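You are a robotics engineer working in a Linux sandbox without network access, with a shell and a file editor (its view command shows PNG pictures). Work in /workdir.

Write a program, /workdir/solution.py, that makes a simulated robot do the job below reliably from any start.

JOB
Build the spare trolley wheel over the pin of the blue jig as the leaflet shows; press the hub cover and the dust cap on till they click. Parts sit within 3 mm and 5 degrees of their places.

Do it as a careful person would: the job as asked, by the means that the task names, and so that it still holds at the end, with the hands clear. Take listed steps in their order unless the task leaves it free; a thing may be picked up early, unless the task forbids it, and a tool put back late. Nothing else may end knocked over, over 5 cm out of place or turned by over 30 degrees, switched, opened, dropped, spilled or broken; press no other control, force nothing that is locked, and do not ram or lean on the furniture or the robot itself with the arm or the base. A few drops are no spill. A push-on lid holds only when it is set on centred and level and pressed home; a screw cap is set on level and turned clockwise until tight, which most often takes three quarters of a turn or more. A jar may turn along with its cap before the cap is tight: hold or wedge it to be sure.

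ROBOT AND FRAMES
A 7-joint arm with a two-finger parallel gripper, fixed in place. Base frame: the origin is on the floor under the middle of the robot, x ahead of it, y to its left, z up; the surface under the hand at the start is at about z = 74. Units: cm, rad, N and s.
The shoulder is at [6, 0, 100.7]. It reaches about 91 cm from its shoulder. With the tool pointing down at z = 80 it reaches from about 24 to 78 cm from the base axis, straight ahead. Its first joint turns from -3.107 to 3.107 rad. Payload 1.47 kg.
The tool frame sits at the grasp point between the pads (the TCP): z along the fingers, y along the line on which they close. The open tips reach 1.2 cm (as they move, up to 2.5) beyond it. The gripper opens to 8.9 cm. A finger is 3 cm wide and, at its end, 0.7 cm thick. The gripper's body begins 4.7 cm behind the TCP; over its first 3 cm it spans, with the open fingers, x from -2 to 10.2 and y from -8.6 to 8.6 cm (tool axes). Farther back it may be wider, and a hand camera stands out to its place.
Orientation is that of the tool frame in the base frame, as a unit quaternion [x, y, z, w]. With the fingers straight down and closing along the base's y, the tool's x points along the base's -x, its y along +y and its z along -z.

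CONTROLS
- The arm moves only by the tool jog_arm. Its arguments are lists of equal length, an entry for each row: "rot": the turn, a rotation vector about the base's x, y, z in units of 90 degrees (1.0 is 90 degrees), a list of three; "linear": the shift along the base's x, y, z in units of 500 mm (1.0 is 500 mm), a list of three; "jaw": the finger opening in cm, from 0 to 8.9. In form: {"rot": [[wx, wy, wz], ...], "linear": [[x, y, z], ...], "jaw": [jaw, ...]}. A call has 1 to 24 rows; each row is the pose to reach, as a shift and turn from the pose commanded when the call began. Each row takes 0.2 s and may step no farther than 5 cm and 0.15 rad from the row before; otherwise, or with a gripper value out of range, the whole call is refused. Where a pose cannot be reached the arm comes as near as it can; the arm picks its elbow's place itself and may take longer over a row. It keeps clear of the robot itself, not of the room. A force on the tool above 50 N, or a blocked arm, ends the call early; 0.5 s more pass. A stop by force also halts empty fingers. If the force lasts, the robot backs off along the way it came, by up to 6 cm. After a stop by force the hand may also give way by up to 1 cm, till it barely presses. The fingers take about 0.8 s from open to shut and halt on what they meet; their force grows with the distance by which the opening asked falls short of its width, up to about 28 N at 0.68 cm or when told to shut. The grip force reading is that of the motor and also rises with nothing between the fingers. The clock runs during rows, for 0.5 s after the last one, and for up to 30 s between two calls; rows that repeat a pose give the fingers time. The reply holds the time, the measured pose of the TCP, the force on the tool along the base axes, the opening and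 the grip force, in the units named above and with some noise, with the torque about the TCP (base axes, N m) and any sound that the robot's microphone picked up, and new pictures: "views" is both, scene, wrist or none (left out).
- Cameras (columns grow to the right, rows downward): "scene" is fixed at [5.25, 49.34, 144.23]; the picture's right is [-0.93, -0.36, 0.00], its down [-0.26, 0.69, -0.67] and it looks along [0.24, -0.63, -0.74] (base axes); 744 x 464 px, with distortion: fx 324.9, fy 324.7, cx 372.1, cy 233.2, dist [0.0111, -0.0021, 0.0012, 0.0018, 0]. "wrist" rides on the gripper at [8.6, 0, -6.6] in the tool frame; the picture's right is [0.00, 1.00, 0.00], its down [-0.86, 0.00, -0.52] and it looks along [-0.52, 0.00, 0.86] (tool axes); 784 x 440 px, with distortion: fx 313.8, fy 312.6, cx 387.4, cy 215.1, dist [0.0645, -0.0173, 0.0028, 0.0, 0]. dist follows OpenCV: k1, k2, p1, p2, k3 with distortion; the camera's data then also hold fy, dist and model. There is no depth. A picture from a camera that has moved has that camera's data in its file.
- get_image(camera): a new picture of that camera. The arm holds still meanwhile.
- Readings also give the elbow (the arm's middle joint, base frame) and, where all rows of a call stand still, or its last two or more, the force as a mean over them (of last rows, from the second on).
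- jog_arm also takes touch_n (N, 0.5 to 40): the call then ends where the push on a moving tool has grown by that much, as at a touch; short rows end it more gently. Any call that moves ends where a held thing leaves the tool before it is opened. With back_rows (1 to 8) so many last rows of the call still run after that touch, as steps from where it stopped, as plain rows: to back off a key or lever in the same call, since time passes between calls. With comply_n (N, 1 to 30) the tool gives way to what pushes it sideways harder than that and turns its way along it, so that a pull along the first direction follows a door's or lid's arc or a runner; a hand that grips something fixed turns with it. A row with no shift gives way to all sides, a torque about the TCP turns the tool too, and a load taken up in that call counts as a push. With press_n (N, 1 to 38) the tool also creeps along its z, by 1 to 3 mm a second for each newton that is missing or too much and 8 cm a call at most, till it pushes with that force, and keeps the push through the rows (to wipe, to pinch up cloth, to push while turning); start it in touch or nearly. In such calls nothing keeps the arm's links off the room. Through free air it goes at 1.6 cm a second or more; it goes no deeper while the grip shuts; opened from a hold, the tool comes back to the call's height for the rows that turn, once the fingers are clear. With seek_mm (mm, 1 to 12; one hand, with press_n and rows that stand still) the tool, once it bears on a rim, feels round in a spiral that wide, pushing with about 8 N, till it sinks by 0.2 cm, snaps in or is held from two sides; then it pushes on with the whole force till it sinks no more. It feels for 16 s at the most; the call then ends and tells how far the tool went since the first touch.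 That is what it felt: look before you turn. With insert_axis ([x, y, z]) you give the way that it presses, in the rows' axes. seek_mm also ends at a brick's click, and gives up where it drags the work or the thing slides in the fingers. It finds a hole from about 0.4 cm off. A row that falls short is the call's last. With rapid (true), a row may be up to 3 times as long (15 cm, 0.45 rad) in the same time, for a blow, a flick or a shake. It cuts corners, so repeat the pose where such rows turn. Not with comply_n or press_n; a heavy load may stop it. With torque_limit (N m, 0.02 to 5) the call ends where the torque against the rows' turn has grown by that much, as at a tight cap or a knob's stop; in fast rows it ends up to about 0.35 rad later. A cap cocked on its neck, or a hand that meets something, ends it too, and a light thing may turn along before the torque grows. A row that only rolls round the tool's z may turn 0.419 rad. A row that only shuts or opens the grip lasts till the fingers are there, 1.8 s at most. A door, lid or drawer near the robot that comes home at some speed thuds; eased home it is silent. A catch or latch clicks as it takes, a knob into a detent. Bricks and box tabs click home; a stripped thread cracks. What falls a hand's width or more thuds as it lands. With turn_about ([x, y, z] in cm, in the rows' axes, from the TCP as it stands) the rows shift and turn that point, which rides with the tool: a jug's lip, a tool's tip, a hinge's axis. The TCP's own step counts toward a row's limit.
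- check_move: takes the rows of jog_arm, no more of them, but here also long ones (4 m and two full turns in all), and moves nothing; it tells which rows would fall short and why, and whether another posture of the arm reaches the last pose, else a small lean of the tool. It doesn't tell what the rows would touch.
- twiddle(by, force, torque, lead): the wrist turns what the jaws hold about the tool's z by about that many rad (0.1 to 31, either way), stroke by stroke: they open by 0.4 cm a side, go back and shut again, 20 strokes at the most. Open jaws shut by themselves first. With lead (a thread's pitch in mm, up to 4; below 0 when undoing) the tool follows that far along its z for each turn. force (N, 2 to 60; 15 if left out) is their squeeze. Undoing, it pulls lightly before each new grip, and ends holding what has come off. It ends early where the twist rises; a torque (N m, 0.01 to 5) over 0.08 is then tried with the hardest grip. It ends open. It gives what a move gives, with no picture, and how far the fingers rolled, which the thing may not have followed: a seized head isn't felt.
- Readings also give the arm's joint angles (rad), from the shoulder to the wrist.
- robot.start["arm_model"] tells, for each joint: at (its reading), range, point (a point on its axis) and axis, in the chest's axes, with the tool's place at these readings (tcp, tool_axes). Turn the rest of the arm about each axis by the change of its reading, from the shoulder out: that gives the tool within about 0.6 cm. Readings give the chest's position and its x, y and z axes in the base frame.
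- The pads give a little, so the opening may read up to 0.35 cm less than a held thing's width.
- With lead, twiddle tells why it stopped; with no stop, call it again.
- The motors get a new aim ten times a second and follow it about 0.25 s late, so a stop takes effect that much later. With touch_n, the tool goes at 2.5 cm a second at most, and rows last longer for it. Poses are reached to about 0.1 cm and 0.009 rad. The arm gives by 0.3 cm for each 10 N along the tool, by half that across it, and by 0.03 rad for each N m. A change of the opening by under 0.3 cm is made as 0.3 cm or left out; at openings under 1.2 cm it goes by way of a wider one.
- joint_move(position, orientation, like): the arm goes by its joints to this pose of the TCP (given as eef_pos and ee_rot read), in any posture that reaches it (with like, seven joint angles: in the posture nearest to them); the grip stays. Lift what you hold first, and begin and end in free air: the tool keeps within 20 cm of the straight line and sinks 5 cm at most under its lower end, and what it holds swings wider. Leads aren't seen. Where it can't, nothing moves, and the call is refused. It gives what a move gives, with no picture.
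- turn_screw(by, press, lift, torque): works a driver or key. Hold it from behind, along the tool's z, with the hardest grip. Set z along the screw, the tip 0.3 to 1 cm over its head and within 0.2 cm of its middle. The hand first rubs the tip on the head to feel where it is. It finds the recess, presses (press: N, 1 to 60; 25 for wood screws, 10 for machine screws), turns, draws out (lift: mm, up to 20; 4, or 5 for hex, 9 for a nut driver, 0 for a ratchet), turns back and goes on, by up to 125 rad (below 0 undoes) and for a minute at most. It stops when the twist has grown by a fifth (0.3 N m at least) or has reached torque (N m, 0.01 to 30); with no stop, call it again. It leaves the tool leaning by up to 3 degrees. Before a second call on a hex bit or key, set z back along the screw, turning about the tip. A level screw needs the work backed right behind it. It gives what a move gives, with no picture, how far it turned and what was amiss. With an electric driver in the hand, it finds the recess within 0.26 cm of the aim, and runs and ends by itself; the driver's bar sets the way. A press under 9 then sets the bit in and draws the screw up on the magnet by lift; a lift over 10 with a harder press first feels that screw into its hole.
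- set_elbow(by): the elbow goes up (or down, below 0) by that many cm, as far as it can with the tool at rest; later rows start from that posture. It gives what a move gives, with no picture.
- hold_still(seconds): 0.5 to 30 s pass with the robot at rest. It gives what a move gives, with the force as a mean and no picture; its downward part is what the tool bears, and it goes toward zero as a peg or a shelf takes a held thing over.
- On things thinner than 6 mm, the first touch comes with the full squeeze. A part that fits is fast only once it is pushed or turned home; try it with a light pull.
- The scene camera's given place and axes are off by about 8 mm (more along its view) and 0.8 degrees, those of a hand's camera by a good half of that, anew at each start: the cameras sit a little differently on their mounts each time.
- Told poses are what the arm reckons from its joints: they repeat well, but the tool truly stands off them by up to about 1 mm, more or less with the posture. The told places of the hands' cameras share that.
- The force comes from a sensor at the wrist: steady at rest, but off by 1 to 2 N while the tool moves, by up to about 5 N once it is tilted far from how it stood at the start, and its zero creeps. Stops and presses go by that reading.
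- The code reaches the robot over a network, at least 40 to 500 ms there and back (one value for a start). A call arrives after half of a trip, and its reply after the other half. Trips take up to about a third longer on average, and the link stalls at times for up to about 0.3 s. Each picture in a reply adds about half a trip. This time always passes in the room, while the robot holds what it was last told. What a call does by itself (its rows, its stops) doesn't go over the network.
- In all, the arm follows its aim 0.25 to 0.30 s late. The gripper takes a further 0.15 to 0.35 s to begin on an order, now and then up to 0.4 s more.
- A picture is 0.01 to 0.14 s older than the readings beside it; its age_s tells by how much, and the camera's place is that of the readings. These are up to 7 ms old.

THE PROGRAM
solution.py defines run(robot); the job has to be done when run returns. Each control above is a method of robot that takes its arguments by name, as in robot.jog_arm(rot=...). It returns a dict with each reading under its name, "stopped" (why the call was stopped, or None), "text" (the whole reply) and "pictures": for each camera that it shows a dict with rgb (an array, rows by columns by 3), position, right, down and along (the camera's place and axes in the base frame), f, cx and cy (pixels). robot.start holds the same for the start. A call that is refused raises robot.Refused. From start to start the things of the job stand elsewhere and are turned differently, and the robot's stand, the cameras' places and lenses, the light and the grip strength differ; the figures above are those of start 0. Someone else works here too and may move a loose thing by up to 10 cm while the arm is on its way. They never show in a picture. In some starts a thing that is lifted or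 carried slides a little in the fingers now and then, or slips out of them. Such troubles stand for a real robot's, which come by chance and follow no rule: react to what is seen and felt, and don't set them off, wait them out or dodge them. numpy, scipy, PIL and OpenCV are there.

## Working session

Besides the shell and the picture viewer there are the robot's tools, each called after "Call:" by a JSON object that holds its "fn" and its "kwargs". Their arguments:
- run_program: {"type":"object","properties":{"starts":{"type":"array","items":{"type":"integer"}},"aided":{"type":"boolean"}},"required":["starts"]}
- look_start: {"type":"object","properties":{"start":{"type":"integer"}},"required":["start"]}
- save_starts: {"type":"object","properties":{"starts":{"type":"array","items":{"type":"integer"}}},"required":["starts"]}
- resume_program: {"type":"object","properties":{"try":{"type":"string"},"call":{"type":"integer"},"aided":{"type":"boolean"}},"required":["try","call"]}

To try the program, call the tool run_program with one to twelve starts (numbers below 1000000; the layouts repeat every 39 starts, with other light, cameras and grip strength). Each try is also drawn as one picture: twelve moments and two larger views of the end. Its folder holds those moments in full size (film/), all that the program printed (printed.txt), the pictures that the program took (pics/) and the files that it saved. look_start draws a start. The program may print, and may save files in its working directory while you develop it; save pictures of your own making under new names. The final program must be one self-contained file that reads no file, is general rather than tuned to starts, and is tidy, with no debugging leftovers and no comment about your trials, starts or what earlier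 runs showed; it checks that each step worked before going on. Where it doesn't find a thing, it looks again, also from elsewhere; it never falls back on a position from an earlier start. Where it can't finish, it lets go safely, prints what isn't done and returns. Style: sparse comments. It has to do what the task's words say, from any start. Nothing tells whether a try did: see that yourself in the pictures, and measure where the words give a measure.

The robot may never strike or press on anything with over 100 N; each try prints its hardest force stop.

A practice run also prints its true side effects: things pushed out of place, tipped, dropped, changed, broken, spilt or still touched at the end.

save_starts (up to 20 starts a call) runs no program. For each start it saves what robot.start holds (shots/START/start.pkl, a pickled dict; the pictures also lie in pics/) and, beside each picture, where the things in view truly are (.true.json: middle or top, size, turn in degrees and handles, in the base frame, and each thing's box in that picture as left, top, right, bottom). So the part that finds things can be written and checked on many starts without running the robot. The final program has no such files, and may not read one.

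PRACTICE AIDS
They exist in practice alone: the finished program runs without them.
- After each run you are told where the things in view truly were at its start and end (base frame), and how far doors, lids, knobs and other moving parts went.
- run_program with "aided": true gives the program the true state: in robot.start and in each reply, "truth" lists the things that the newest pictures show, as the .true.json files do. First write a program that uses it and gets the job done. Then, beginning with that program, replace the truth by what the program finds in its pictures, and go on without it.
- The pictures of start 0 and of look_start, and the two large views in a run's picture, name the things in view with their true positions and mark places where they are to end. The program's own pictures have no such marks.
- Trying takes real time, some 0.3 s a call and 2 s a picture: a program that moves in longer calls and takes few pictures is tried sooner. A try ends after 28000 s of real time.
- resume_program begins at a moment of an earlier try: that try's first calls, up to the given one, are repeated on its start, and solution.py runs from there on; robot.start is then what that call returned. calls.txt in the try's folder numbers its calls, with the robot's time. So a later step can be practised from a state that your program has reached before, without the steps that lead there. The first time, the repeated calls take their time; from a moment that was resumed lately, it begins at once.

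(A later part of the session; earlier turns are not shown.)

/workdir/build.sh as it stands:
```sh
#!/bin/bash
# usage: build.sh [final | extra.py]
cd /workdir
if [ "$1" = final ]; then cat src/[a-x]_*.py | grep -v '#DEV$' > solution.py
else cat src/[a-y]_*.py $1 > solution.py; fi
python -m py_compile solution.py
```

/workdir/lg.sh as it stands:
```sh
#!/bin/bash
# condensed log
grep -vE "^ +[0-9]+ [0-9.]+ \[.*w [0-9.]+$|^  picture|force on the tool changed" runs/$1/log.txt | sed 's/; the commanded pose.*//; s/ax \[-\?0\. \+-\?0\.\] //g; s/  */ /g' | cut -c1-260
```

```bash
cd /workdir && cat src/a_vision.py src/b_find.py
```

```text
"""Builds the spare trolley wheel over the pin of the blue jig. Units: cm, rad, N."""
from functools import cached_property

import cv2
import numpy as np
from scipy.optimize import least_squares
from scipy.signal import fftconvolve
from scipy.spatial.transform import Rotation

UP = np.array([0.0, 0.0, 1.0])

# Half sections (radius, height) of the round things; a trailing 0 marks a corner that shows no clear edge.
SECTION = {
    'jig': [(0, 0, 0), (3.59, 0), (3.59, 1.12), (3.5, 1.2, 0), (0.4, 1.2), (0.4, 6.25, 0), (0.175, 7.0), (0, 7.0, 0)],
    'sleeve': [(0.43, 0, 0), (0.6, 0), (0.6, 5.03), (0.56, 5.08, 0), (0.43, 5.06)],
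    'bearing': [(0.63, 0.08, 0), (1.6, 0.05), (1.6, 0.92, 0), (1.53, 1), (1.3, 0.99), (0.9, 0.99), (0.71, 1), (0.63, 0.9, 0)],
    'spacer': [(0.64, 0, 0), (0.9, 0.02), (0.9, 2.52), (0.85, 2.57, 0), (0.64, 2.53)],
    'dish': [(1.64, 0, 0), (2.2, 0, 0), (2.2, 0.42, 0), (4.95, 0.42), (4.95, 0.7), (4.5, 0.7), (4.5, 1.82), (4.31, 2),
             (4.09, 2), (4.09, 0.71), (2, 0.7), (2, 2.86), (1.85, 3.01), (0.97, 3.01), (0.97, 1.1), (1.64, 1, 0)],
    'tyre': [(4.68, 0, 0), (5.6, 0, 0), (6.06, 0.31), (6.26, 1.23), (6.05, 2.15), (5.6, 2.46), (4.7, 2.46),
             (4.555, 2.3), (4.555, 0.12)],
    'cover': [(4.1, 0, 0), (4.45, 0, 0), (4.45, 1.2, 0), (4.93, 1.2), (4.94, 1.47), (4.85, 1.58, 0), (2.2, 1.58),
              (2.2, 2.51), (2.09, 2.6), (1.76, 2.6), (1.64, 2.49), (1.64, 1.58), (0.97, 1.57), (0.97, 1.2), (4.1, 1.2, 0)],
    'cap': [(2.25, 0, 0), (2.53, 0.03), (2.535, 1.19), (2.43, 1.31, 0), (0.66, 1.32), (0.66, 1.1), (2.25, 1.1, 0)],
    'upturned dish': [(0.97, 0, 0), (2, 0, 0), (4.5, 1, 0), (4.95, 2.3), (4.95, 2.56), (1.88, 2.56), (1.88, 3), (1.64, 3),
                      (1.64, 2), (0.97, 2)],
    'upturned cover': [(0.97, 0, 0), (2.2, 0, 0), (4.94, 1.1, 0), (4.93, 1.4), (4.45, 1.4, 0), (4.45, 2.6), (4.1, 2.6),
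                       (4.1, 1.4, 0), (0.97, 1.4)],
    'upturned cap': [(0.66, 0, 0), (2.53, 0, 0), (2.53, 1.3), (2.25, 1.32), (2.25, 0.2), (0.7, 0.2)],
}
UPTURNED = {kind: 'upturned ' + kind for kind in ('dish', 'cover', 'cap')}
CELL = 0.02


def unit(v):
    return v / (np.linalg.norm(v, axis=-1, keepdims=True) + 1e-12)


def turn(vector):
    return Rotation.from_rotvec(vector).as_matrix()


def cross_axes(axis):
    a = unit(np.cross([0, 1, 0] if abs(axis[1]) < 0.8 else [1, 0, 0], axis))
    return a, np.cross(axis, a)


def angle_between(a, b):
    return float(np.arccos(np.clip(np.dot(a, b), -1, 1)))


def flat_distance(a, b):
    return float(np.linalg.norm((a - b)[:2]))


def tip_reach(opening):
    """How far the finger tips stand beyond the TCP; they move on an arc."""
    return np.sqrt(5.5 ** 2 - (opening / 2 - 0.9) ** 2) - 3.0


def solid_mask(section):
    mask = np.zeros((450, 350), np.uint8)
    corners = np.array([(p[0], p[1] + 0.5) for p in section]) / CELL
    cv2.fillPoly(mask, [np.round(corners * 16).astype(np.int32)], 1, shift=4)
    return cv2.erode(mask, np.ones((3, 3))) > 0


SOLID = {kind: solid_mask(section) for kind, section in SECTION.items()}
RADIUS = {kind: max(p[0] for p in section) for kind, section in SECTION.items()}
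HEIGHT = {kind: max(p[1] for p in section) for kind, section in SECTION.items()}


class Body:
    """A round thing: the middle of its underside and its axis, with how well a picture bore it out."""

    def __init__(self, kind, base, axis=UP, match=0.0):
        self.kind, self.base, self.axis, self.match = kind, np.array(base, float), unit(np.array(axis, float)), match

    @property
    def middle(self):
        return self.base + self.axis * HEIGHT[self.kind] / 2

    @property
    def tilt(self):
        return angle_between(self.axis, UP)

    @property
    def lying(self):
        return self.tilt > 1.1

    def moved(self, rotation, shift):
        return Body(self.kind, rotation @ self.base + shift, rotation @ self.axis, self.match)

    def turned(self, spin, pivot):
        return self.moved(turn(spin), pivot - turn(spin) @ pivot)

    def hides(self, points, eye):
        way = unit(eye - points)
        reach = np.hypot(RADIUS[self.kind], HEIGHT[self.kind] / 2)
        nearest = ((self.middle - points) * way).sum(1)
        close = np.linalg.norm(points + way * nearest[:, None] - self.middle, axis=1) < reach
        steps = np.maximum(nearest[close] - reach, 0.04)[:, None] + np.arange(0, 2 * reach, 0.07)
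        q = (points[close] - self.base)[:, None] + way[close, None] * steps[..., None]
        z = q @ self.axis
        r = np.sqrt(np.maximum((q * q).sum(-1) - z * z, 0))
        rows = np.clip(np.round((z + 0.5) / CELL), 0, 449).astype(int)
        columns = np.minimum(np.round(r / CELL), 349).astype(int)
        hidden = np.zeros(len(points), bool)
        hidden[close] = SOLID[self.kind][rows, columns].any(1)
        return hidden

    def outline(self, eye):
        """Points and tangents of the rims and of the side outlines as seen from eye."""
        a, b = cross_axes(self.axis)
        section = SECTION[self.kind]
        points, tangents = [], []
        for corner in section:
            if len(corner) == 2:
                t = np.linspace(0, 2 * np.pi, int(16 + 14 * corner[0]), endpoint=False)[:, None]
                points.append(self.base + self.axis * corner[1] + corner[0] * (np.cos(t) * a + np.sin(t) * b))
                tangents.append(np.cos(t) * b - np.sin(t) * a)
        sideways = eye - self.base - self.axis * ((eye - self.base) @ self.axis)
        for low, high in zip(section, section[1:]):
            if high[1] - low[1] > 0.8 and abs(high[0] - low[0]) < 0.02 and np.linalg.norm(sideways) > 1.5 * low[0] + 1:
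                c = low[0] / np.linalg.norm(sideways)
                z = np.arange(low[1] + 0.2, high[1] - 0.1, 0.2)[:, None]
                for side in (-1, 1):
                    out = c * unit(sideways) + side * np.sqrt(1 - c * c) * np.cross(self.axis, unit(sideways))
                    points.append(self.base + self.axis * z + low[0] * out)
                    tangents.append(np.tile(self.axis, (len(z), 1)))
        return np.vstack(points), np.vstack(tangents)


class View:
    """A picture of the hand camera, with the camera's corrected pose and the tool's pose."""

    def __init__(self, picture, mount, correction, opening):
        self.lens = {key: picture[key] for key in ('f', 'fy', 'cx', 'cy', 'dist')}
        u, _, vt = np.linalg.svd(np.array([picture['right'], picture['down'], picture['along']]).T)
        self.told_axes, self.told_eye = u @ vt, np.array(picture['position'], float)
        self.tool_axes = self.told_axes @ mount[0].T
        self.tool = self.told_eye - self.tool_axes @ mount[1]
        self.opening = opening
        self.rgb = cv2.GaussianBlur(picture['rgb'].astype(np.float32), (0, 0), 0.6)
        self.tone = np.sqrt(self.rgb + 4) * 16
        self.grey = np.zeros(3, np.float32)
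        colours = self.colour(self.rgb[::6, ::6]).reshape(-1, 3)
        self.grey = np.median(colours[(abs(colours[:, :2]) < 0.17).all(1) & (colours[:, 2] > np.log(55))], 0)
        self.correct(correction)

    def colour(self, rgb):
        red, green, blue = np.moveaxis(np.log(rgb + 5), -1, 0)
        return np.stack([red - green, blue - green, green], -1) - self.grey

    def correct(self, correction):
        self.eye = self.told_eye + self.told_axes @ correction[:3]
        self.axes = self.told_axes @ turn(correction[3:6])

    def project(self, points):
        q = (points - self.eye) @ self.axes
        depth = np.maximum(q[..., 2], 1e-3)
        x, y = q[..., 0] / depth, q[..., 1] / depth
        r2 = np.minimum(x * x + y * y, 3)
        k1, k2, p1, p2, k3 = self.lens['dist']
        gain = 1 + r2 * (k1 + r2 * (k2 + r2 * k3))
        u = x * gain + 2 * p1 * x * y + p2 * (r2 + 2 * x * x)
        v = y * gain + 2 * p2 * x * y + p1 * (r2 + 2 * y * y)
        return np.stack([self.lens['f'] * u + self.lens['cx'], self.lens['fy'] * v + self.lens['cy']], -1)

    @staticmethod
    def sample(image, pixels):
        flat = np.clip(pixels.reshape(-1, 2), -9, 9999).astype(np.float32)
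        grid = np.resize(flat, (-(-len(flat) // 1000), 1000, 2))
        values = cv2.remap(image, grid, None, cv2.INTER_LINEAR, borderMode=cv2.BORDER_REPLICATE)
        return values.reshape((-1,) + image.shape[2:])[:len(flat)].reshape(pixels.shape[:-1] + image.shape[2:])

    def shows(self, points, margin=0.06):
        """Which points lie in the picture and not behind a finger."""
        pixels = self.project(points)
        seen = (pixels > 4).all(-1) & (pixels < np.array(self.rgb.shape[1::-1]) - 5).all(-1)
        eye = (self.eye - self.tool) @ self.tool_axes
        ray = (points - self.eye) @ self.tool_axes + 1e-9
        half, tip = self.opening / 2, tip_reach(self.opening)
        for side in (-1, 1):
            for depth, thick, start in ((1.55, 0.7, 0), (1.55, 1.25, 1.9), (1.7, 2.9, 4.3), (1.7, 4.5, 5.6)):
                low = np.array([-depth, min(side * half, side * (half + thick)), -9]) - margin
                high = np.array([depth, max(side * half, side * (half + thick)), tip - start]) + margin
                a, b = (low - eye) / ray, (high - eye) / ray
                enter, leave = np.minimum(a, b).max(-1), np.maximum(a, b).min(-1)
                seen &= ~((enter < leave) & (enter < 1) & (leave > 0))
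        return seen

    def outline(self, body, others=()):
        points, tangents = body.outline(self.eye)
        keep = self.shows(points)
        for solid in (body, *others):
            keep[keep] = ~solid.hides(points[keep], self.eye)
        points, tangents = points[keep], tangents[keep]
        along = unit(self.project(points + 0.01 * tangents) - self.project(points))
        return points, np.stack([along[:, 1], -along[:, 0]], -1)

    def edges(self, pixels, normals, span):
        """Offset along each normal to the likeliest edge within span pixels, and its contrast."""
        steps = np.arange(-np.ceil(span) - 1, np.ceil(span) + 1.01, 0.25)
        line = pixels[:, None] + normals[:, None] * steps[:, None]
        along = np.stack([-normals[:, 1], normals[:, 0]], -1)[:, None]
        tone = sum(self.sample(self.tone, line + k * along) for k in (-1.2, 0, 1.2)) / 3
        slope, steps = np.linalg.norm(tone[:, 4:] - tone[:, :-4], axis=-1), steps[3:-3]
        inner = slope[:, 1:-1]
        peaks = inner * (inner > slope[:, :-2]) * (inner >= slope[:, 2:])
        k = (peaks * np.exp(-0.5 * (steps / span) ** 2)).argmax(1)
        n = np.arange(len(k))
        before, top, after = slope[n, k], slope[n, k + 1], slope[n, k + 2]
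        return steps[k] + 0.25 * np.clip(0.5 * (before - after) / (before - 2 * top + after - 1e-9), -0.5, 0.5), peaks[n, k]

    @cached_property
    def slopes(self):
        tone = cv2.GaussianBlur(self.tone, (0, 0), 1.0)
        return cv2.Sobel(tone, -1, 1, 0) / 8, cv2.Sobel(tone, -1, 0, 1) / 8


def edge_weight(contrast):
    return np.clip((contrast - 2) / 10, 0, 1)


def refine(views, guess, spread, lean=1e-4, others=(), spans=(3, 2, 1.3, 1, 1)):
    """Fits a body's outline to the edges. spread (matrix or per axis) and lean say how far it may be from guess."""
    spread = np.diag(spread) if np.ndim(spread) == 1 else spread
    spin = np.reshape(lean, (-1, 1)) * np.array(cross_axes(guess.axis))
    body, state = guess, np.zeros(5)
    for span in spans:
        rows, misses, weights = [], [], []
        for view in views:
            points, normals = view.outline(body, others)
            if len(points) < 8:
                continue
            pixels = view.project(points)
            offset, contrast = view.edges(pixels, normals, span)
            # The last move swells the outline: blur makes small things look larger or smaller, not nearer.
            swell = 0.015 * unit(np.cross(body.axis, np.cross(points - body.base, body.axis)))
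            moves = [*spread, *(np.cross(w, points - body.middle) for w in spin), swell]
            rows.append(np.stack([((view.project(points + 1e-3 * m) - pixels) * normals).sum(1) * 1e3 for m in moves], 1))
            misses.append(offset)
            weights.append(edge_weight(contrast))
        if not rows:
            return Body(guess.kind, guess.base, guess.axis)
        rows, misses, weights = np.vstack(rows), np.concatenate(misses), np.concatenate(weights)
        step = np.zeros(6)
        for scale in (0.6, 0.4, 0.3, 0.3):
            w = 2 * weights / (1 + ((misses - rows @ step) / (scale * span)) ** 2) ** 2
            step = np.linalg.solve(rows.T @ (rows * w[:, None]) + np.eye(6), rows.T @ (w * misses) - np.r_[state, 0])
        state = state + step[:5]
        axis = turn(state[3:] @ spin) @ guess.axis
        match = float(np.mean(weights * np.exp(-0.5 * ((misses - rows @ step) / 0.45) ** 2)))
        body = Body(guess.kind, guess.middle + state[:3] @ spread - axis * HEIGHT[guess.kind] / 2, axis, match)
    return body


def search(view, guess, shifts, others=(), count=3):
    """The few shifts of guess that lay its outline best on the picture's edges."""
    points, normals = view.outline(guess, others)
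    if len(points) < 8:
        return [Body(guess.kind, guess.base, guess.axis)]
    thin = slice(None, None, max(1, len(points) // 110))
    points, normals = points[thin], normals[thin]
    pixels = view.project(points[None] + shifts[:, None])
    du, dv = (view.sample(slope, pixels) for slope in view.slopes)
    across = np.linalg.norm(du * normals[:, :1] + dv * normals[:, 1:], axis=-1)
    along = np.linalg.norm(dv * normals[:, :1] - du * normals[:, 1:], axis=-1)
    score = np.sqrt(np.clip(across - along, 0, 15)).mean(1)
    found = []
    for _ in range(count):
        best = shifts[score.argmax()]
        found.append(Body(guess.kind, guess.base + best, guess.axis, score.max()))
        score[np.linalg.norm(shifts - best, axis=1) < 0.25] = -1
    return found


def shift_grid(first, second, step):
    counts = [2 * int(np.linalg.norm(v) / step) + 1 for v in (first, second)]
    i, j = np.meshgrid(*[np.linspace(-1, 1, n) * (n > 1) for n in counts])
    return i.reshape(-1, 1) * first + j.reshape(-1, 1) * second


def best_of(bodies):
    return max(bodies, key=lambda body: body.match)


def locate(view, guess, within, others=(), rise=0.05, lean=1e-4):
    """Finds a body that is at about the height of guess and within that many cm of it."""
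    step = max(np.linalg.norm(guess.base - view.eye) / view.lens['f'] * 1.3, within / 25)
    starts = search(view, guess, shift_grid(np.array([within, 0, 0]), np.array([0, within, 0]), step), others)
    lean = (0.15, 1e-4) if guess.lying else lean
    return best_of(refine([view], start, (0.3, 0.3, rise), lean, others, (2, 1.3, 1, 1)) for start in starts)


def locate_askew(view, guess, others):
    """Finds a body that has come to rest with one side on something else."""
    radius, starts = RADIUS[guess.kind], []
    shifts = shift_grid(np.array([0.8, 0, 0]), np.array([0, 0.8, 0]), 0.08)
    for angle in np.arange(12) * np.pi / 6:
        way = np.array([np.cos(angle), np.sin(angle), 0])
        for lift in (0.5, 1.0, 1.6):
            tipped = guess.turned(np.cross(way, UP) * lift / 2 / radius, guess.base - radius * way)
            starts += search(view, tipped, shifts, others, 1)
    starts.sort(key=lambda body: -body.match)
    return best_of(refine([view], start, (0.3, 0.3, 0.15), 0.05, others) for start in starts[:4])


def locate_fallen(views, guess, others):
    """Finds a lying tube from two views; either end, or both, may rest on something."""
    ends, starts = [guess.base, 2 * guess.middle - guess.base], []
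    rays = [(views[0].eye - end) / (views[0].eye - end)[2] for end in ends]
    for lifts in ((0, 0), (0, 1.4), (1.4, 0), (1.2, 1.2)):
        first, second = (end + lift * ray for end, lift, ray in zip(ends, lifts, rays))
        axis = unit(second - first)
        body = Body(guess.kind, (first + second - axis * HEIGHT[guess.kind]) / 2, axis)
        starts += search(views[1], body, shift_grid(np.array([0.4, 0, 0]), np.array([0, 0.4, 0]), 0.06), others, 2)
    return best_of(refine(views, start, (0.3, 0.3, 0.1), 0.1, others, (4, 3, 2, 1.3, 1, 1)) for start in starts)


def locate_held(view, guess):
    """Finds a gripped body, which may have slid between the pads and tipped about their closing line."""
    across = view.tool_axes[:, 1]
    ahead = np.cross(UP, across)
    spread = np.array([0.05 * ahead, 0.05 * across, 0.15 * UP])
    fit = lambda start: refine([view], start, spread, 0.04, (), (2, 1.3, 1, 1))
    tipped = [guess.turned(across * angle, view.tool + 2 * view.tool_axes[:, 2]) for angle in np.arange(-0.6, 0.61, 0.06)]
    best = fit(guess)
    for sideways, margin in ((0.07, 0.05), (0.7, 0.08)):
        shifts = shift_grid(ahead * sideways, UP * 1.0, 0.06) - UP * 0.5
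        starts = sorted((search(view, body, shifts, count=1)[0] for body in tipped), key=lambda body: -body.match)
        slid = fit(best_of(fit(start) for start in starts[:4]))
        if slid.match > best.match + margin:
            best = slid
    return best


TABLE = 74.0
PLATE = TABLE + 1.2
GRID = 0.14
# Mean and spread of log(R/G), log(B/G) and log(G), taken against the table.
COLOURS = {'table': ((0, 0.01, -0.1), (0.07, 0.08, 0.4)), 'blue': ((-0.35, 0.42, -0.5), (0.2, 0.2, 0.5)),
           'wood': ((0.29, -0.32, -0.35), (0.1, 0.15, 0.5)), 'hole': ((0.1, -0.2, -2.0), (0.3, 0.5, 0.7)),
           'white': ((0.03, -0.03, 0.3), (0.07, 0.08, 0.45)), 'grey': ((0, 0.03, -0.65), (0.1, 0.1, 0.45)),
           'steel': ((0.01, 0.02, 0), (0.1, 0.1, 0.5)), 'red': ((0.9, -0.05, -0.8), (0.35, 0.2, 0.6)),
           'yellow': ((0.25, -1, 0.1), (0.15, 0.4, 0.45)), 'brass': ((0.17, -0.8, 0), (0.12, 0.35, 0.7))}
# What shows from above: rims (radius, height) and coloured rings (radius, height, colour).
RIMS = {'jig': [(3.59, 1.12)], 'sleeve': [(0.45, 5.05)], 'bearing': [(1.55, 1), (1.3, 1), (0.9, 1), (0.66, 1)],
        'spacer': [(0.9, 2.55), (0.64, 2.55)], 'dish': [(4.5, 1.9), (4.09, 2), (1.95, 3), (0.97, 3)],
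        'tyre': [(6.25, 1.3), (4.56, 2.3)], 'cover': [(4.94, 1.5), (2.2, 2.5), (1.64, 2.5)], 'cap': [(2.53, 1.2), (0.66, 1.3)],
        'upturned dish': [(4.95, 2.5), (1.64, 3)], 'upturned cover': [(4.94, 1.3), (4.1, 2.6)], 'upturned cap': [(2.53, 1.3)]}
RINGS = {'jig': [(1.6, 1.2, 'blue'), (3, 1.2, 'blue')],
         'sleeve': [(1.9, 0, 'wood'), (0.15, 5.05, 'hole'), (4.3, -1.2, 'table')],
         'bearing': [(1.1, 1, 'grey'), (1.45, 1, 'steel'), (0.78, 1, 'steel'), (2.6, 0, 'table')],
         'spacer': [(0.77, 2.57, 'white'), (2.4, 0, 'table')],
         'dish': [(3.2, 1.4, 'red'), (1.45, 3, 'red')],
         'tyre': [(5.3, 2.4, 'grey'), (2.5, 0, 'table')],
         'cover': [(3, 1.58, 'grey'), (4.2, 1.58, 'grey')],
         'cap': [(1.6, 1.3, 'yellow'), (3.8, 0, 'table')],
         'upturned dish': [(3.5, 2.5, 'red')],
         'upturned cover': [(3, 1.4, 'grey')],
         'upturned cap': [(1.6, 0.7, 'yellow'), (3.8, 0, 'table')]}
TUBES = {'sleeve': 'brass', 'spacer': 'white'}


def ring_kernel(radius, stretch):
    """A ring, drawn out into an oval by plus and minus stretch (x + iy), and its edges' doubled directions."""
    n = int(radius + abs(stretch) + 3)
    z = np.arange(-n, n + 1)[:, None] + 1j * np.arange(-n, n + 1)
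    if stretch:
        z = z - stretch * np.clip((z / stretch).real, -1, 1)
    ring = np.exp(-0.5 * ((abs(z) - radius) / 0.8) ** 2)
    return (ring / ring.sum()).astype(np.float32), np.exp(-2j * np.angle(z)).astype(np.complex64)


def likeness(colour, name):
    mean, spread = np.float32(COLOURS[name])
    return np.exp(-0.5 * (((colour - mean) / spread) ** 2).sum(-1))


class TopView:
    """A view laid flat on the table, in which round things are sought by their rims and colours."""

    def __init__(self, view):
        self.eye = view.eye
        coarse = np.dstack(np.meshgrid(np.arange(10, 105.), np.arange(-85, 85.), [TABLE], indexing='ij'))
        inside = coarse[view.shows(coarse) & (np.linalg.norm(coarse - view.eye, axis=-1) < 1.7 * (view.eye[2] - TABLE))]
        self.corner = inside.min(0)[:2] - 1
        counts = ((inside.max(0)[:2] + 1 - self.corner) / GRID / 4).astype(int) * 4
        points = np.dstack(np.meshgrid(*[c + GRID * np.arange(n) for c, n in zip(self.corner, counts)], [TABLE], indexing='ij'))
        pixels = view.project(points)
        self.points = points[..., :2]
        self.valid = view.shows(points[2::4, 2::4], 0.15).repeat(4, 0).repeat(4, 1).astype(np.float32)
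        tone = view.sample(view.tone, pixels)
        slope = ((cv2.Sobel(tone, -1, 0, 1) + 1j * cv2.Sobel(tone, -1, 1, 0)) ** 2).sum(-1) / 64
        self.grain = self.valid * slope / (abs(slope) + 1e-6) * edge_weight(np.sqrt(abs(slope)))
        self.colour = view.colour(view.sample(view.rgb, pixels))

    def ring_mean(self, plane, radius, height, stretch=0):
        zoom = (self.eye[2] - TABLE) / (self.eye[2] - height)
        ring, phase = ring_kernel(radius * zoom / GRID, stretch * zoom / GRID)
        total = fftconvolve(plane, ring * phase if np.iscomplexobj(plane) else ring, 'same').real
        mean = np.maximum(total, 0) / np.maximum(cv2.filter2D(self.valid, -1, ring), 0.7)
        foot = (self.eye[1::-1] - self.corner[::-1]) / GRID
        return cv2.warpAffine(mean.astype(np.float32), np.c_[zoom * np.eye(2), foot * (1 - zoom)], plane.shape[::-1],
                              flags=cv2.WARP_INVERSE_MAP | cv2.INTER_LINEAR)

    def room(self, part):
        """For each point, the distance to anything but bare table and that part."""
        busy = (abs(self.grain) > 0.35) | (likeness(self.colour, 'table') < 0.03)
        busy = cv2.blur(busy.astype(np.float32), (5, 5)) > 0.4
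        rays = part.outline(self.eye)[0] - self.eye
        shadow = (self.eye + rays * (TABLE - self.eye[2]) / rays[:, 2:])[:, :2]
        own = cv2.fillConvexPoly(np.zeros(busy.shape, np.uint8), cv2.convexHull(np.int32((shadow - self.corner)[:, ::-1] / GRID)), 1)
        bare = (~busy | (cv2.dilate(own, np.ones((13, 13))) > 0)) & (self.valid > 0)
        return cv2.distanceTransform(np.pad(np.uint8(bare), 1), cv2.DIST_L2, 5)[1:-1, 1:-1] * GRID

    def peaks(self, score, count):
        for _ in range(count):
            best = np.unravel_index(score.argmax(), score.shape)
            yield best, float(score[best])
            score = score * (np.linalg.norm(self.points - self.points[best], axis=-1) > 2.6)

    def spots(self, kind):
        """The likeliest places of an upright thing, with their scores as match."""
        level = PLATE if kind == 'sleeve' else TABLE
        rings = [self.ring_mean(self.valid * likeness(self.colour, name), r, level + h) for r, h, name in RINGS[kind]]
        score = np.prod(rings, 0) ** (1 / len(rings)) * np.mean([self.ring_mean(self.grain, r, level + h) for r, h in RIMS[kind]], 0)
        if kind == 'spacer':
            # The inner ring of a bearing looks much the same.
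            score *= 1 - self.ring_mean(self.grain, 1.42, level + 2.5) ** 2
            for bearing in self.spots('bearing'):
                score *= (bearing.match < 0.45) | (np.linalg.norm(self.points - bearing.base[:2], axis=-1) > 2.2)
        return [Body(kind, [*self.points[best], level], match=match) for best, match in self.peaks(score, 3)]

    def lying_spots(self, kind):
        """The same for a tube that has fallen on its side."""
        radius, half = RADIUS[kind], HEIGHT[kind] / 2
        own, *grounds = (self.valid * likeness(self.colour, name) for name in (TUBES[kind], 'table', 'blue', 'wood'))
        ways, scores = np.exp(1j * np.pi * np.arange(16) / 16), []
        for way in ways:
            mean = lambda plane, r: self.ring_mean(plane, r, TABLE + radius, way * (half - 0.8 * radius))
            scores.append(mean(self.grain, radius) * np.sqrt(mean(own, 0.4 * radius) * mean(np.max(grounds, 0), radius + 0.6)))
        found = []
        for best, match in self.peaks(np.max(scores, 0), 3):
            way = ways[np.argmax([score[best] for score in scores])]
            axis = np.array([way.real, way.imag, 0])
            found.append(Body(kind, np.r_[self.points[best], TABLE + radius] - half * axis, axis, match - 0.22))
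        return found


def has_colour(view, body):
    radius, height, name = RINGS[body.kind][0]
    a, b = cross_axes(body.axis)
    t = np.linspace(0, 2 * np.pi, 24)[:, None]
    ring = body.base + height * body.axis + radius * (np.cos(t) * a + np.sin(t) * b)
    return likeness(view.colour(view.sample(view.rgb, view.project(ring))), name).mean() > 0.03


def locate_dropped(views, kind, near):
    """Finds a flat part that fell near that point and may lean on something or lie on top of it."""
    radius, starts = RADIUS[kind], []
    shifts = shift_grid(np.array([8.0, 0, 0]), np.array([0, 8.0, 0]), 0.18)
    for tilt in np.arange(0, 1.1, 0.18):
        count = int(1 + 22 * np.sin(tilt))
        for angle in np.arange(count) * 2 * np.pi / count:
            axis = turn(UP * angle) @ [np.sin(tilt), 0, np.cos(tilt)]
            for lift in (0, 2.5) if tilt < 0.6 else (0,):
                starts += search(views[0], Body(kind, near + UP * (lift + radius * np.sin(tilt)), axis), shifts, count=2)
    starts.sort(key=lambda body: -body.match * (0.1 + has_colour(views[0], body)))
    along = lambda body: np.arange(-2, 2, 0.1)[:, None] * unit(views[0].eye - body.middle)
    found = [refine(views, search(views[1], body, along(body), count=1)[0], (0.3, 0.3, 0.3), 0.1) for body in starts[:40]]
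    found = [body for body in sorted(found, key=lambda body: -body.match) if has_colour(views[0], body)]
    return best_of([Body(kind, near)] + [refine(views, body, (0.3, 0.3, 0.3), 0.1) for body in found[:5]])


def either_way(part, find):
    """The part as it was found, or upturned if that fits about as well: an upturned part shows more edges."""
    other = find(UPTURNED[part.kind]) if part.kind in UPTURNED else part
    return other if other.match > 0.83 * part.match else part


def calibrate(views, jig):
    """The hand camera's shift and turn on its mount, and the jig, from several views of the jig."""
    marks = []
    for view in views:
        start = locate(view, jig, 2.0, rise=0.5)
        body = refine([view], start, (0.3, 0.3, 0.5), 0.02)
        if body.match > 0.35:
            points, normals = view.outline(body)
            pixels = view.project(points)
            offset, contrast = view.edges(pixels, normals, 1.3)
            model = (points - body.base) @ turn(np.cross(UP, body.axis))
            marks.append((view, model, pixels + offset[:, None] * normals, normals, edge_weight(contrast)))

    def misses(state):
        found = [state[:3] / 0.5, state[3:6] / 0.01]
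        for view, model, pixels, normals, weight in marks:
            view.correct(state[:6])
            found.append(weight * ((view.project(model + [*state[6:], TABLE]) - pixels) * normals).sum(1))
        return np.concatenate(found)

    state = least_squares(misses, [*np.zeros(6), *jig.base[:2]], loss='soft_l1', x_scale='jac').x
    for view in views:
        view.correct(state[:6])
    return state[:6], Body('jig', [*state[6:], TABLE], match=len(marks) / len(views))
```

```bash
cd /workdir && for s in 210 214 215; do echo == $s; ./lg.sh 029_start$s | grep -E "STEP|NOTE|hover|spot|dropped|close|stopped|heard" | cut -c1-220; done
```

```text
== 210
STEP cap 0
close 0.73 cap [57.69 0.44 74. ] ax [ 0. -0.] m 0.65
spot [46.91 42.32 43.82]
hover cap [57.63 0.48 74.01] ax [ 0. -0.] m 0.87 lean 1.00 ('TRUE', ([57.6, 0.5, 74.6], 0, -96.0))
NOTE flip 1.0 [42.32 43.82 74. ]
dropped upturned cap [40.64 46.2 73.91] ax [ 1.6 -0.6] m 0.68 [40.65 46.2 74.57] 2 ('TRUE', ([40.6, 46.2, 74.6], 180, 123.0))
spot [ 3.8 42.32 43.82]
hover upturned cap [40.66 46.12 73.93] ax [ 2.5 -0.2] m 0.51 lean 0.97 ('TRUE', ([40.6, 46.2, 74.6], 180, 123.0))
NOTE flip 1.01 [42.32 43.82 74. ]
dropped cap [43.02 42.74 73.92] ax [0.1 1.1] m 0.82 [43.02 42.75 74.58] 1 ('TRUE', ([43.0, 42.8, 74.6], 0, 15.0))
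STEP dish 0
close 0.63 dish [57.21 46.46 73.97] m 0.68
spot [13.2 56.38 42.32]
hover dish [57.23 46.43 73.99] ax [ 0. -0.] m 0.78 lean 1.00 ('TRUE', ([57.2, 46.4, 75.5], 0, 40.0))
NOTE flip 1.0 [56.38 42.32 74. ]
dropped dish [63.98 33.64 73.99] ax [-0. 0.1] m 0.68 [63.98 33.65 75.49] 0 ('TRUE', ([63.9, 33.7, 75.5], 0, 18.0))
STEP cover 0
close 0.58 cover [46.62 9.51 74.04] ax [ 0. -0.] m 0.56
spot [56.82 43.64 10.96]
hover cover [46.58 9.48 74.07] m 0.73 lean 1.00 ('TRUE', ([46.6, 9.5, 75.3], 0, -163.0))
NOTE flip 1.0 [43.64 10.96 74. ]
dropped upturned cover [41.29 19.66 76.44] ax [-15.4 48.2] m 0.15 [40.94 20.76 77.05] 62 ('TRUE', ([39.8, -2.2, 76.2], 13, 142.0))
close 0.57 cover [40. -2.46 75. ] ax [-7. 10.2] m 0.65
close 0.27 cover [40. -2.46 74.99] ax [-7. 10.2] m 0.64
== 214
STEP cap 0
close 0.66 cap [66.03 3. 74.01] m 0.75
spot [11.68 67.32 -1.88]
hover cap [65.96 2.94 74.02] ax [ 0. -0.] m 0.88 lean 1.00 ('TRUE', ([66.0, 2.9, 74.6], 0, 165.0))
NOTE flip 1.0 [67.32 -1.88 74. ]
 42 75.1 [66.91 -3.54 82.97] F [-0.8 -0.1 -0.2] w 3.64 stopped in row 10: the held thing left the tool
dropped cap [66.27 4.38 74.01] ax [ 0.8 -0.3] m 0.78 [66.28 4.38 74.67] 1 ('TRUE', ([66.2, 4.3, 74.6], 0, -111.0))
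STEP dish 0
close 0.6 dish [72.03 34.16 74.05] m 0.75
spot [24.92 49.18 25.06]
hover dish [71.99 34.13 74.09] m 0.80 lean 0.95 ('TRUE', ([72.0, 34.1, 75.5], 0, 81.0))
NOTE flip 0.95 [49.18 25.06 74. ]
dropped dish [46.79 20.16 74.07] ax [-0.1 0.1] m 0.81 [46.78 20.16 75.58] 0 ('TRUE', ([46.7, 20.1, 75.5], 0, 71.0))
STEP cover 0
close 0.56 cover [53.11 4.01 74.08] ax [ 0. -0.] m 0.73
spot [ 0.49 52.62 4. ]
hover cover [53.05 4.04 74.13] m 0.76 lean 1.00 ('TRUE', ([53.0, 4.0, 75.3], 0, 134.0))
 88 216.4 [52.75 2.85 80.38] F [-0.1 -0.6 -0.1] w 3.29 stopped in row 3: the held thing left the tool
dropped cover [53.17 4.07 74.06] ax [-0.2 0.2] m 0.69 [53.17 4.08 75.36] 0 ('TRUE', ([53.1, 4.0, 75.3], 0, 135.0))
== 215
STEP cap 0
close 0.72 cap [ 45.23 -61.74 74.01] ax [ 0. -0.] m 0.77
spot [ 52.82 47.22 -57.58]
hover cap [ 45.18 -61.71 74.01] ax [ 0. -0.] m 0.88 lean 1.00 ('TRUE', ([45.2, -61.7, 74.6], 0, -114.0))
NOTE flip 1.0 [ 47.22 -57.58 74. ]
dropped upturned cap [ 50.56 -58.41 73.97] ax [-0.7 -0.5] m 0.70 [ 50.56 -58.42 74.63] 1 ('TRUE', ([50.5, -58.4, 74.6], 180, -59.0))
spot [ 57.17 58.22 -12.26]
hover upturned cap [ 50.52 -58.47 73.99] ax [1. 0.7] m 0.58 lean 0.99 ('TRUE', ([50.5, -58.4, 74.6], 180, -59.0))
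NOTE flip 0.98 [ 58.22 -12.26 74. ]
 60 143.1 [ 58.3 -10.66 89.94] F [-0.1 0.2 -1.2] w 3.19 heard: thud stopped in row 19: the held thing left the tool
dropped cap [ 56.6 -20.82 74.59] ax [ 31. -42.5] m 0.25 [ 56.96 -21.31 74.85] 67 ('TRUE', ([59.1, -23.6, 74.6], 180, -72.0))
close 0.48 upturned cap [ 59.06 -23.57 74.03] m 0.65
close 0.53 upturned cap [ 59.06 -23.57 74.03] m 0.65
spot [ 19.42 58.28 -12.18]
hover upturned cap [ 59.07 -23.58 74.04] m 0.56 lean 0.70 ('TRUE', ([59.1, -23.6, 74.6], 180, -72.0))
NOTE flip 0.7 [ 58.28 -12.18 74. ]
dropped upturned cap [ 58.3 -12.16 73.98] ax [-0.7 -0.9] m 0.66 [ 58.29 -12.17 74.64] 1 ('TRUE', ([58.3, -12.2, 74.6], 180, -72.0))
spot [ 11.74 56.32 -11.2 ]
hover upturned cap [ 58.29 -12.28 74. ] ax [0.9 1.5] m 0.57 lean 0.98 ('TRUE', ([58.3, -12.2, 74.6], 180, -72.0))
NOTE flip 0.95 [ 56.32 -11.2 74. ]
STEP dish 0
close 0.61 dish [ 71.82 -19.94 73.99] m 0.77
spot [ 5.67 66.82 -20.34]
hover dish [ 71.83 -19.92 74.03] m 0.86 lean 1.00 ('TRUE', ([71.8, -19.9, 75.5], 0, -84.0))
NOTE flip 1.0 [ 66.82 -20.34 74. ]
dropped dish [ 63.72 -23.62 73.94] m 0.83 [ 63.72 -23.62 75.44] 0 ('TRUE', ([63.7, -23.6, 75.5], 0, -85.0))
STEP cover 0
close 0.62 cover [ 34.15 -35.54 74.02] ax [ 0. -0.] m 0.72
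spot [ 35.74 30.56 -33.08]
hover cover [ 34.18 -35.5 74.05] ax [ 0. -0.] m 0.80 lean 1.00 ('TRUE', ([34.1, -35.5, 75.3], 0, 42.0))
NOTE flip 1.0 [ 30.56 -33.08 74. ]
dropped upturned cover [ 26.32 -34.44 74. ] m 0.78 [ 26.32 -34.44 75.3 ] 0 
```

```bash
cd /workdir && cat x6.py && cat ev2.py && ./build.sh x6.py
```

```text
_sight = Job.sight
DROPPED = set()
def sight(self):
    arm, kind = self.arm, self.held.kind
    key = len(self.stack)
    if kind not in TUBES and key not in DROPPED:
        DROPPED.add(key)
        rng = np.random.default_rng(int(abs(arm.correction[0]) * 1e6) + key)
        back = self.outward * (min(RADIUS[kind], 4) + 1)
        place, axes = self.pose_for(np.r_[self.pin[:2], PIN_TIP + 2] - back)
        way = unit((place - arm.place) * [1, 1, 0])
        self.travel(place - way * rng.uniform(0, 5), axes, place[2])
        if not self.holds(): return False
        log('DROP', kind, self.carried().base - self.pin)
        arm.grip(arm.width + 1.0)
        arm.rest()
        arm.grip(0)
        return False
    return _sight(self)
Job.sight = sight
# only the unusual events of each run
import sys,re,glob,numpy as np
SEAT=dict(slee=[0],bear=[0,3.61],spac=[1],dish=[0],tyre=[.7],cove=[2.03],cap=[3.65])
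for d in sorted(glob.glob(f'runs/{sys.argv[1]}_*')):
    out=[]; k=''; n=dict(sight=0,press=0,close=0); T=0
    for l in open(d+'/log.txt'):
        l=l.strip('\n'); m=re.match(r' +(\d+) ([\d.]+) \[',l)
        if m: T=m[2]; C=m[1]
        if l.startswith('STEP'):
            k=l[5:9].strip(); n=dict(sight=0,press=0,close=0)
            if l.split()[2]!='0': out.append(f'{k}:try{l.split()[2]}')
        if l.startswith('hover') and float(re.search(r' m (\S+)',l)[1])<.38: out.append(k+':hover'+re.search(r' m (\S+)',l)[1])
        if l.startswith('sight'):
            n['sight']+=1
            v=[np.array(x.split(),float) for x in re.findall(r'\[([-\d. ]+)\]',l)]; m=re.findall(r'm (\d\.\d+)',l)
            if n['sight']>1: out.append(k+':resight')
            if np.abs(v[2]-v[0]).max()>.2 or np.linalg.norm(v[3]-v[1])>3 or float(m[1])<.38: out.append(f'{k}:slid{(v[2]-v[0]).round(1)} tip{np.linalg.norm(v[3]-v[1]):.0f} m{m[1]}')
            t=re.search(r"TRUE', \(\[(.*?)\], (\d+)",l)
            if t and (np.abs(v[4]-np.array(eval(t[1]))).max()>.22 or abs(int(t[2])%180-np.linalg.norm(v[3]))>3): out.append(f'{k}:err{(v[4]-np.array(eval(t[1]))).round(2)}/{t[2]}')
        if l.startswith('lowered') and float(l.split()[-1])>5.3: out.append(k+':'+l)
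        if l.startswith('pressed'):
            n['press']+=1
            if n['press']>1 or 'False' in l: out.append(k+':'+' '.join(l.split()[:3]))
        if l.startswith('inspect') and float(re.search(r' m (\S+)',l)[1])<.3: out.append(k+':insp m'+re.search(r' m (\S+)',l)[1])
        if 'heard' in l and 'snap' not in l: out.append(k+':'+l.split('heard: ')[1][:5])
        if l.startswith('NOTE'): out.append(k+':'+l[5:]+'@'+C)
        if 'out of reach' in l: out.append(k+':REACH')
        if 'passed its limit' in l: out.append(k+':STOP@'+C)
    print(d[10:].replace('start',''),f'T{T}',re.sub(' +',' ',' | '.join(out)),'>>',open(d+'/printed.txt').read()[-200:].strip().replace('The wheel is built.','ok'))
```

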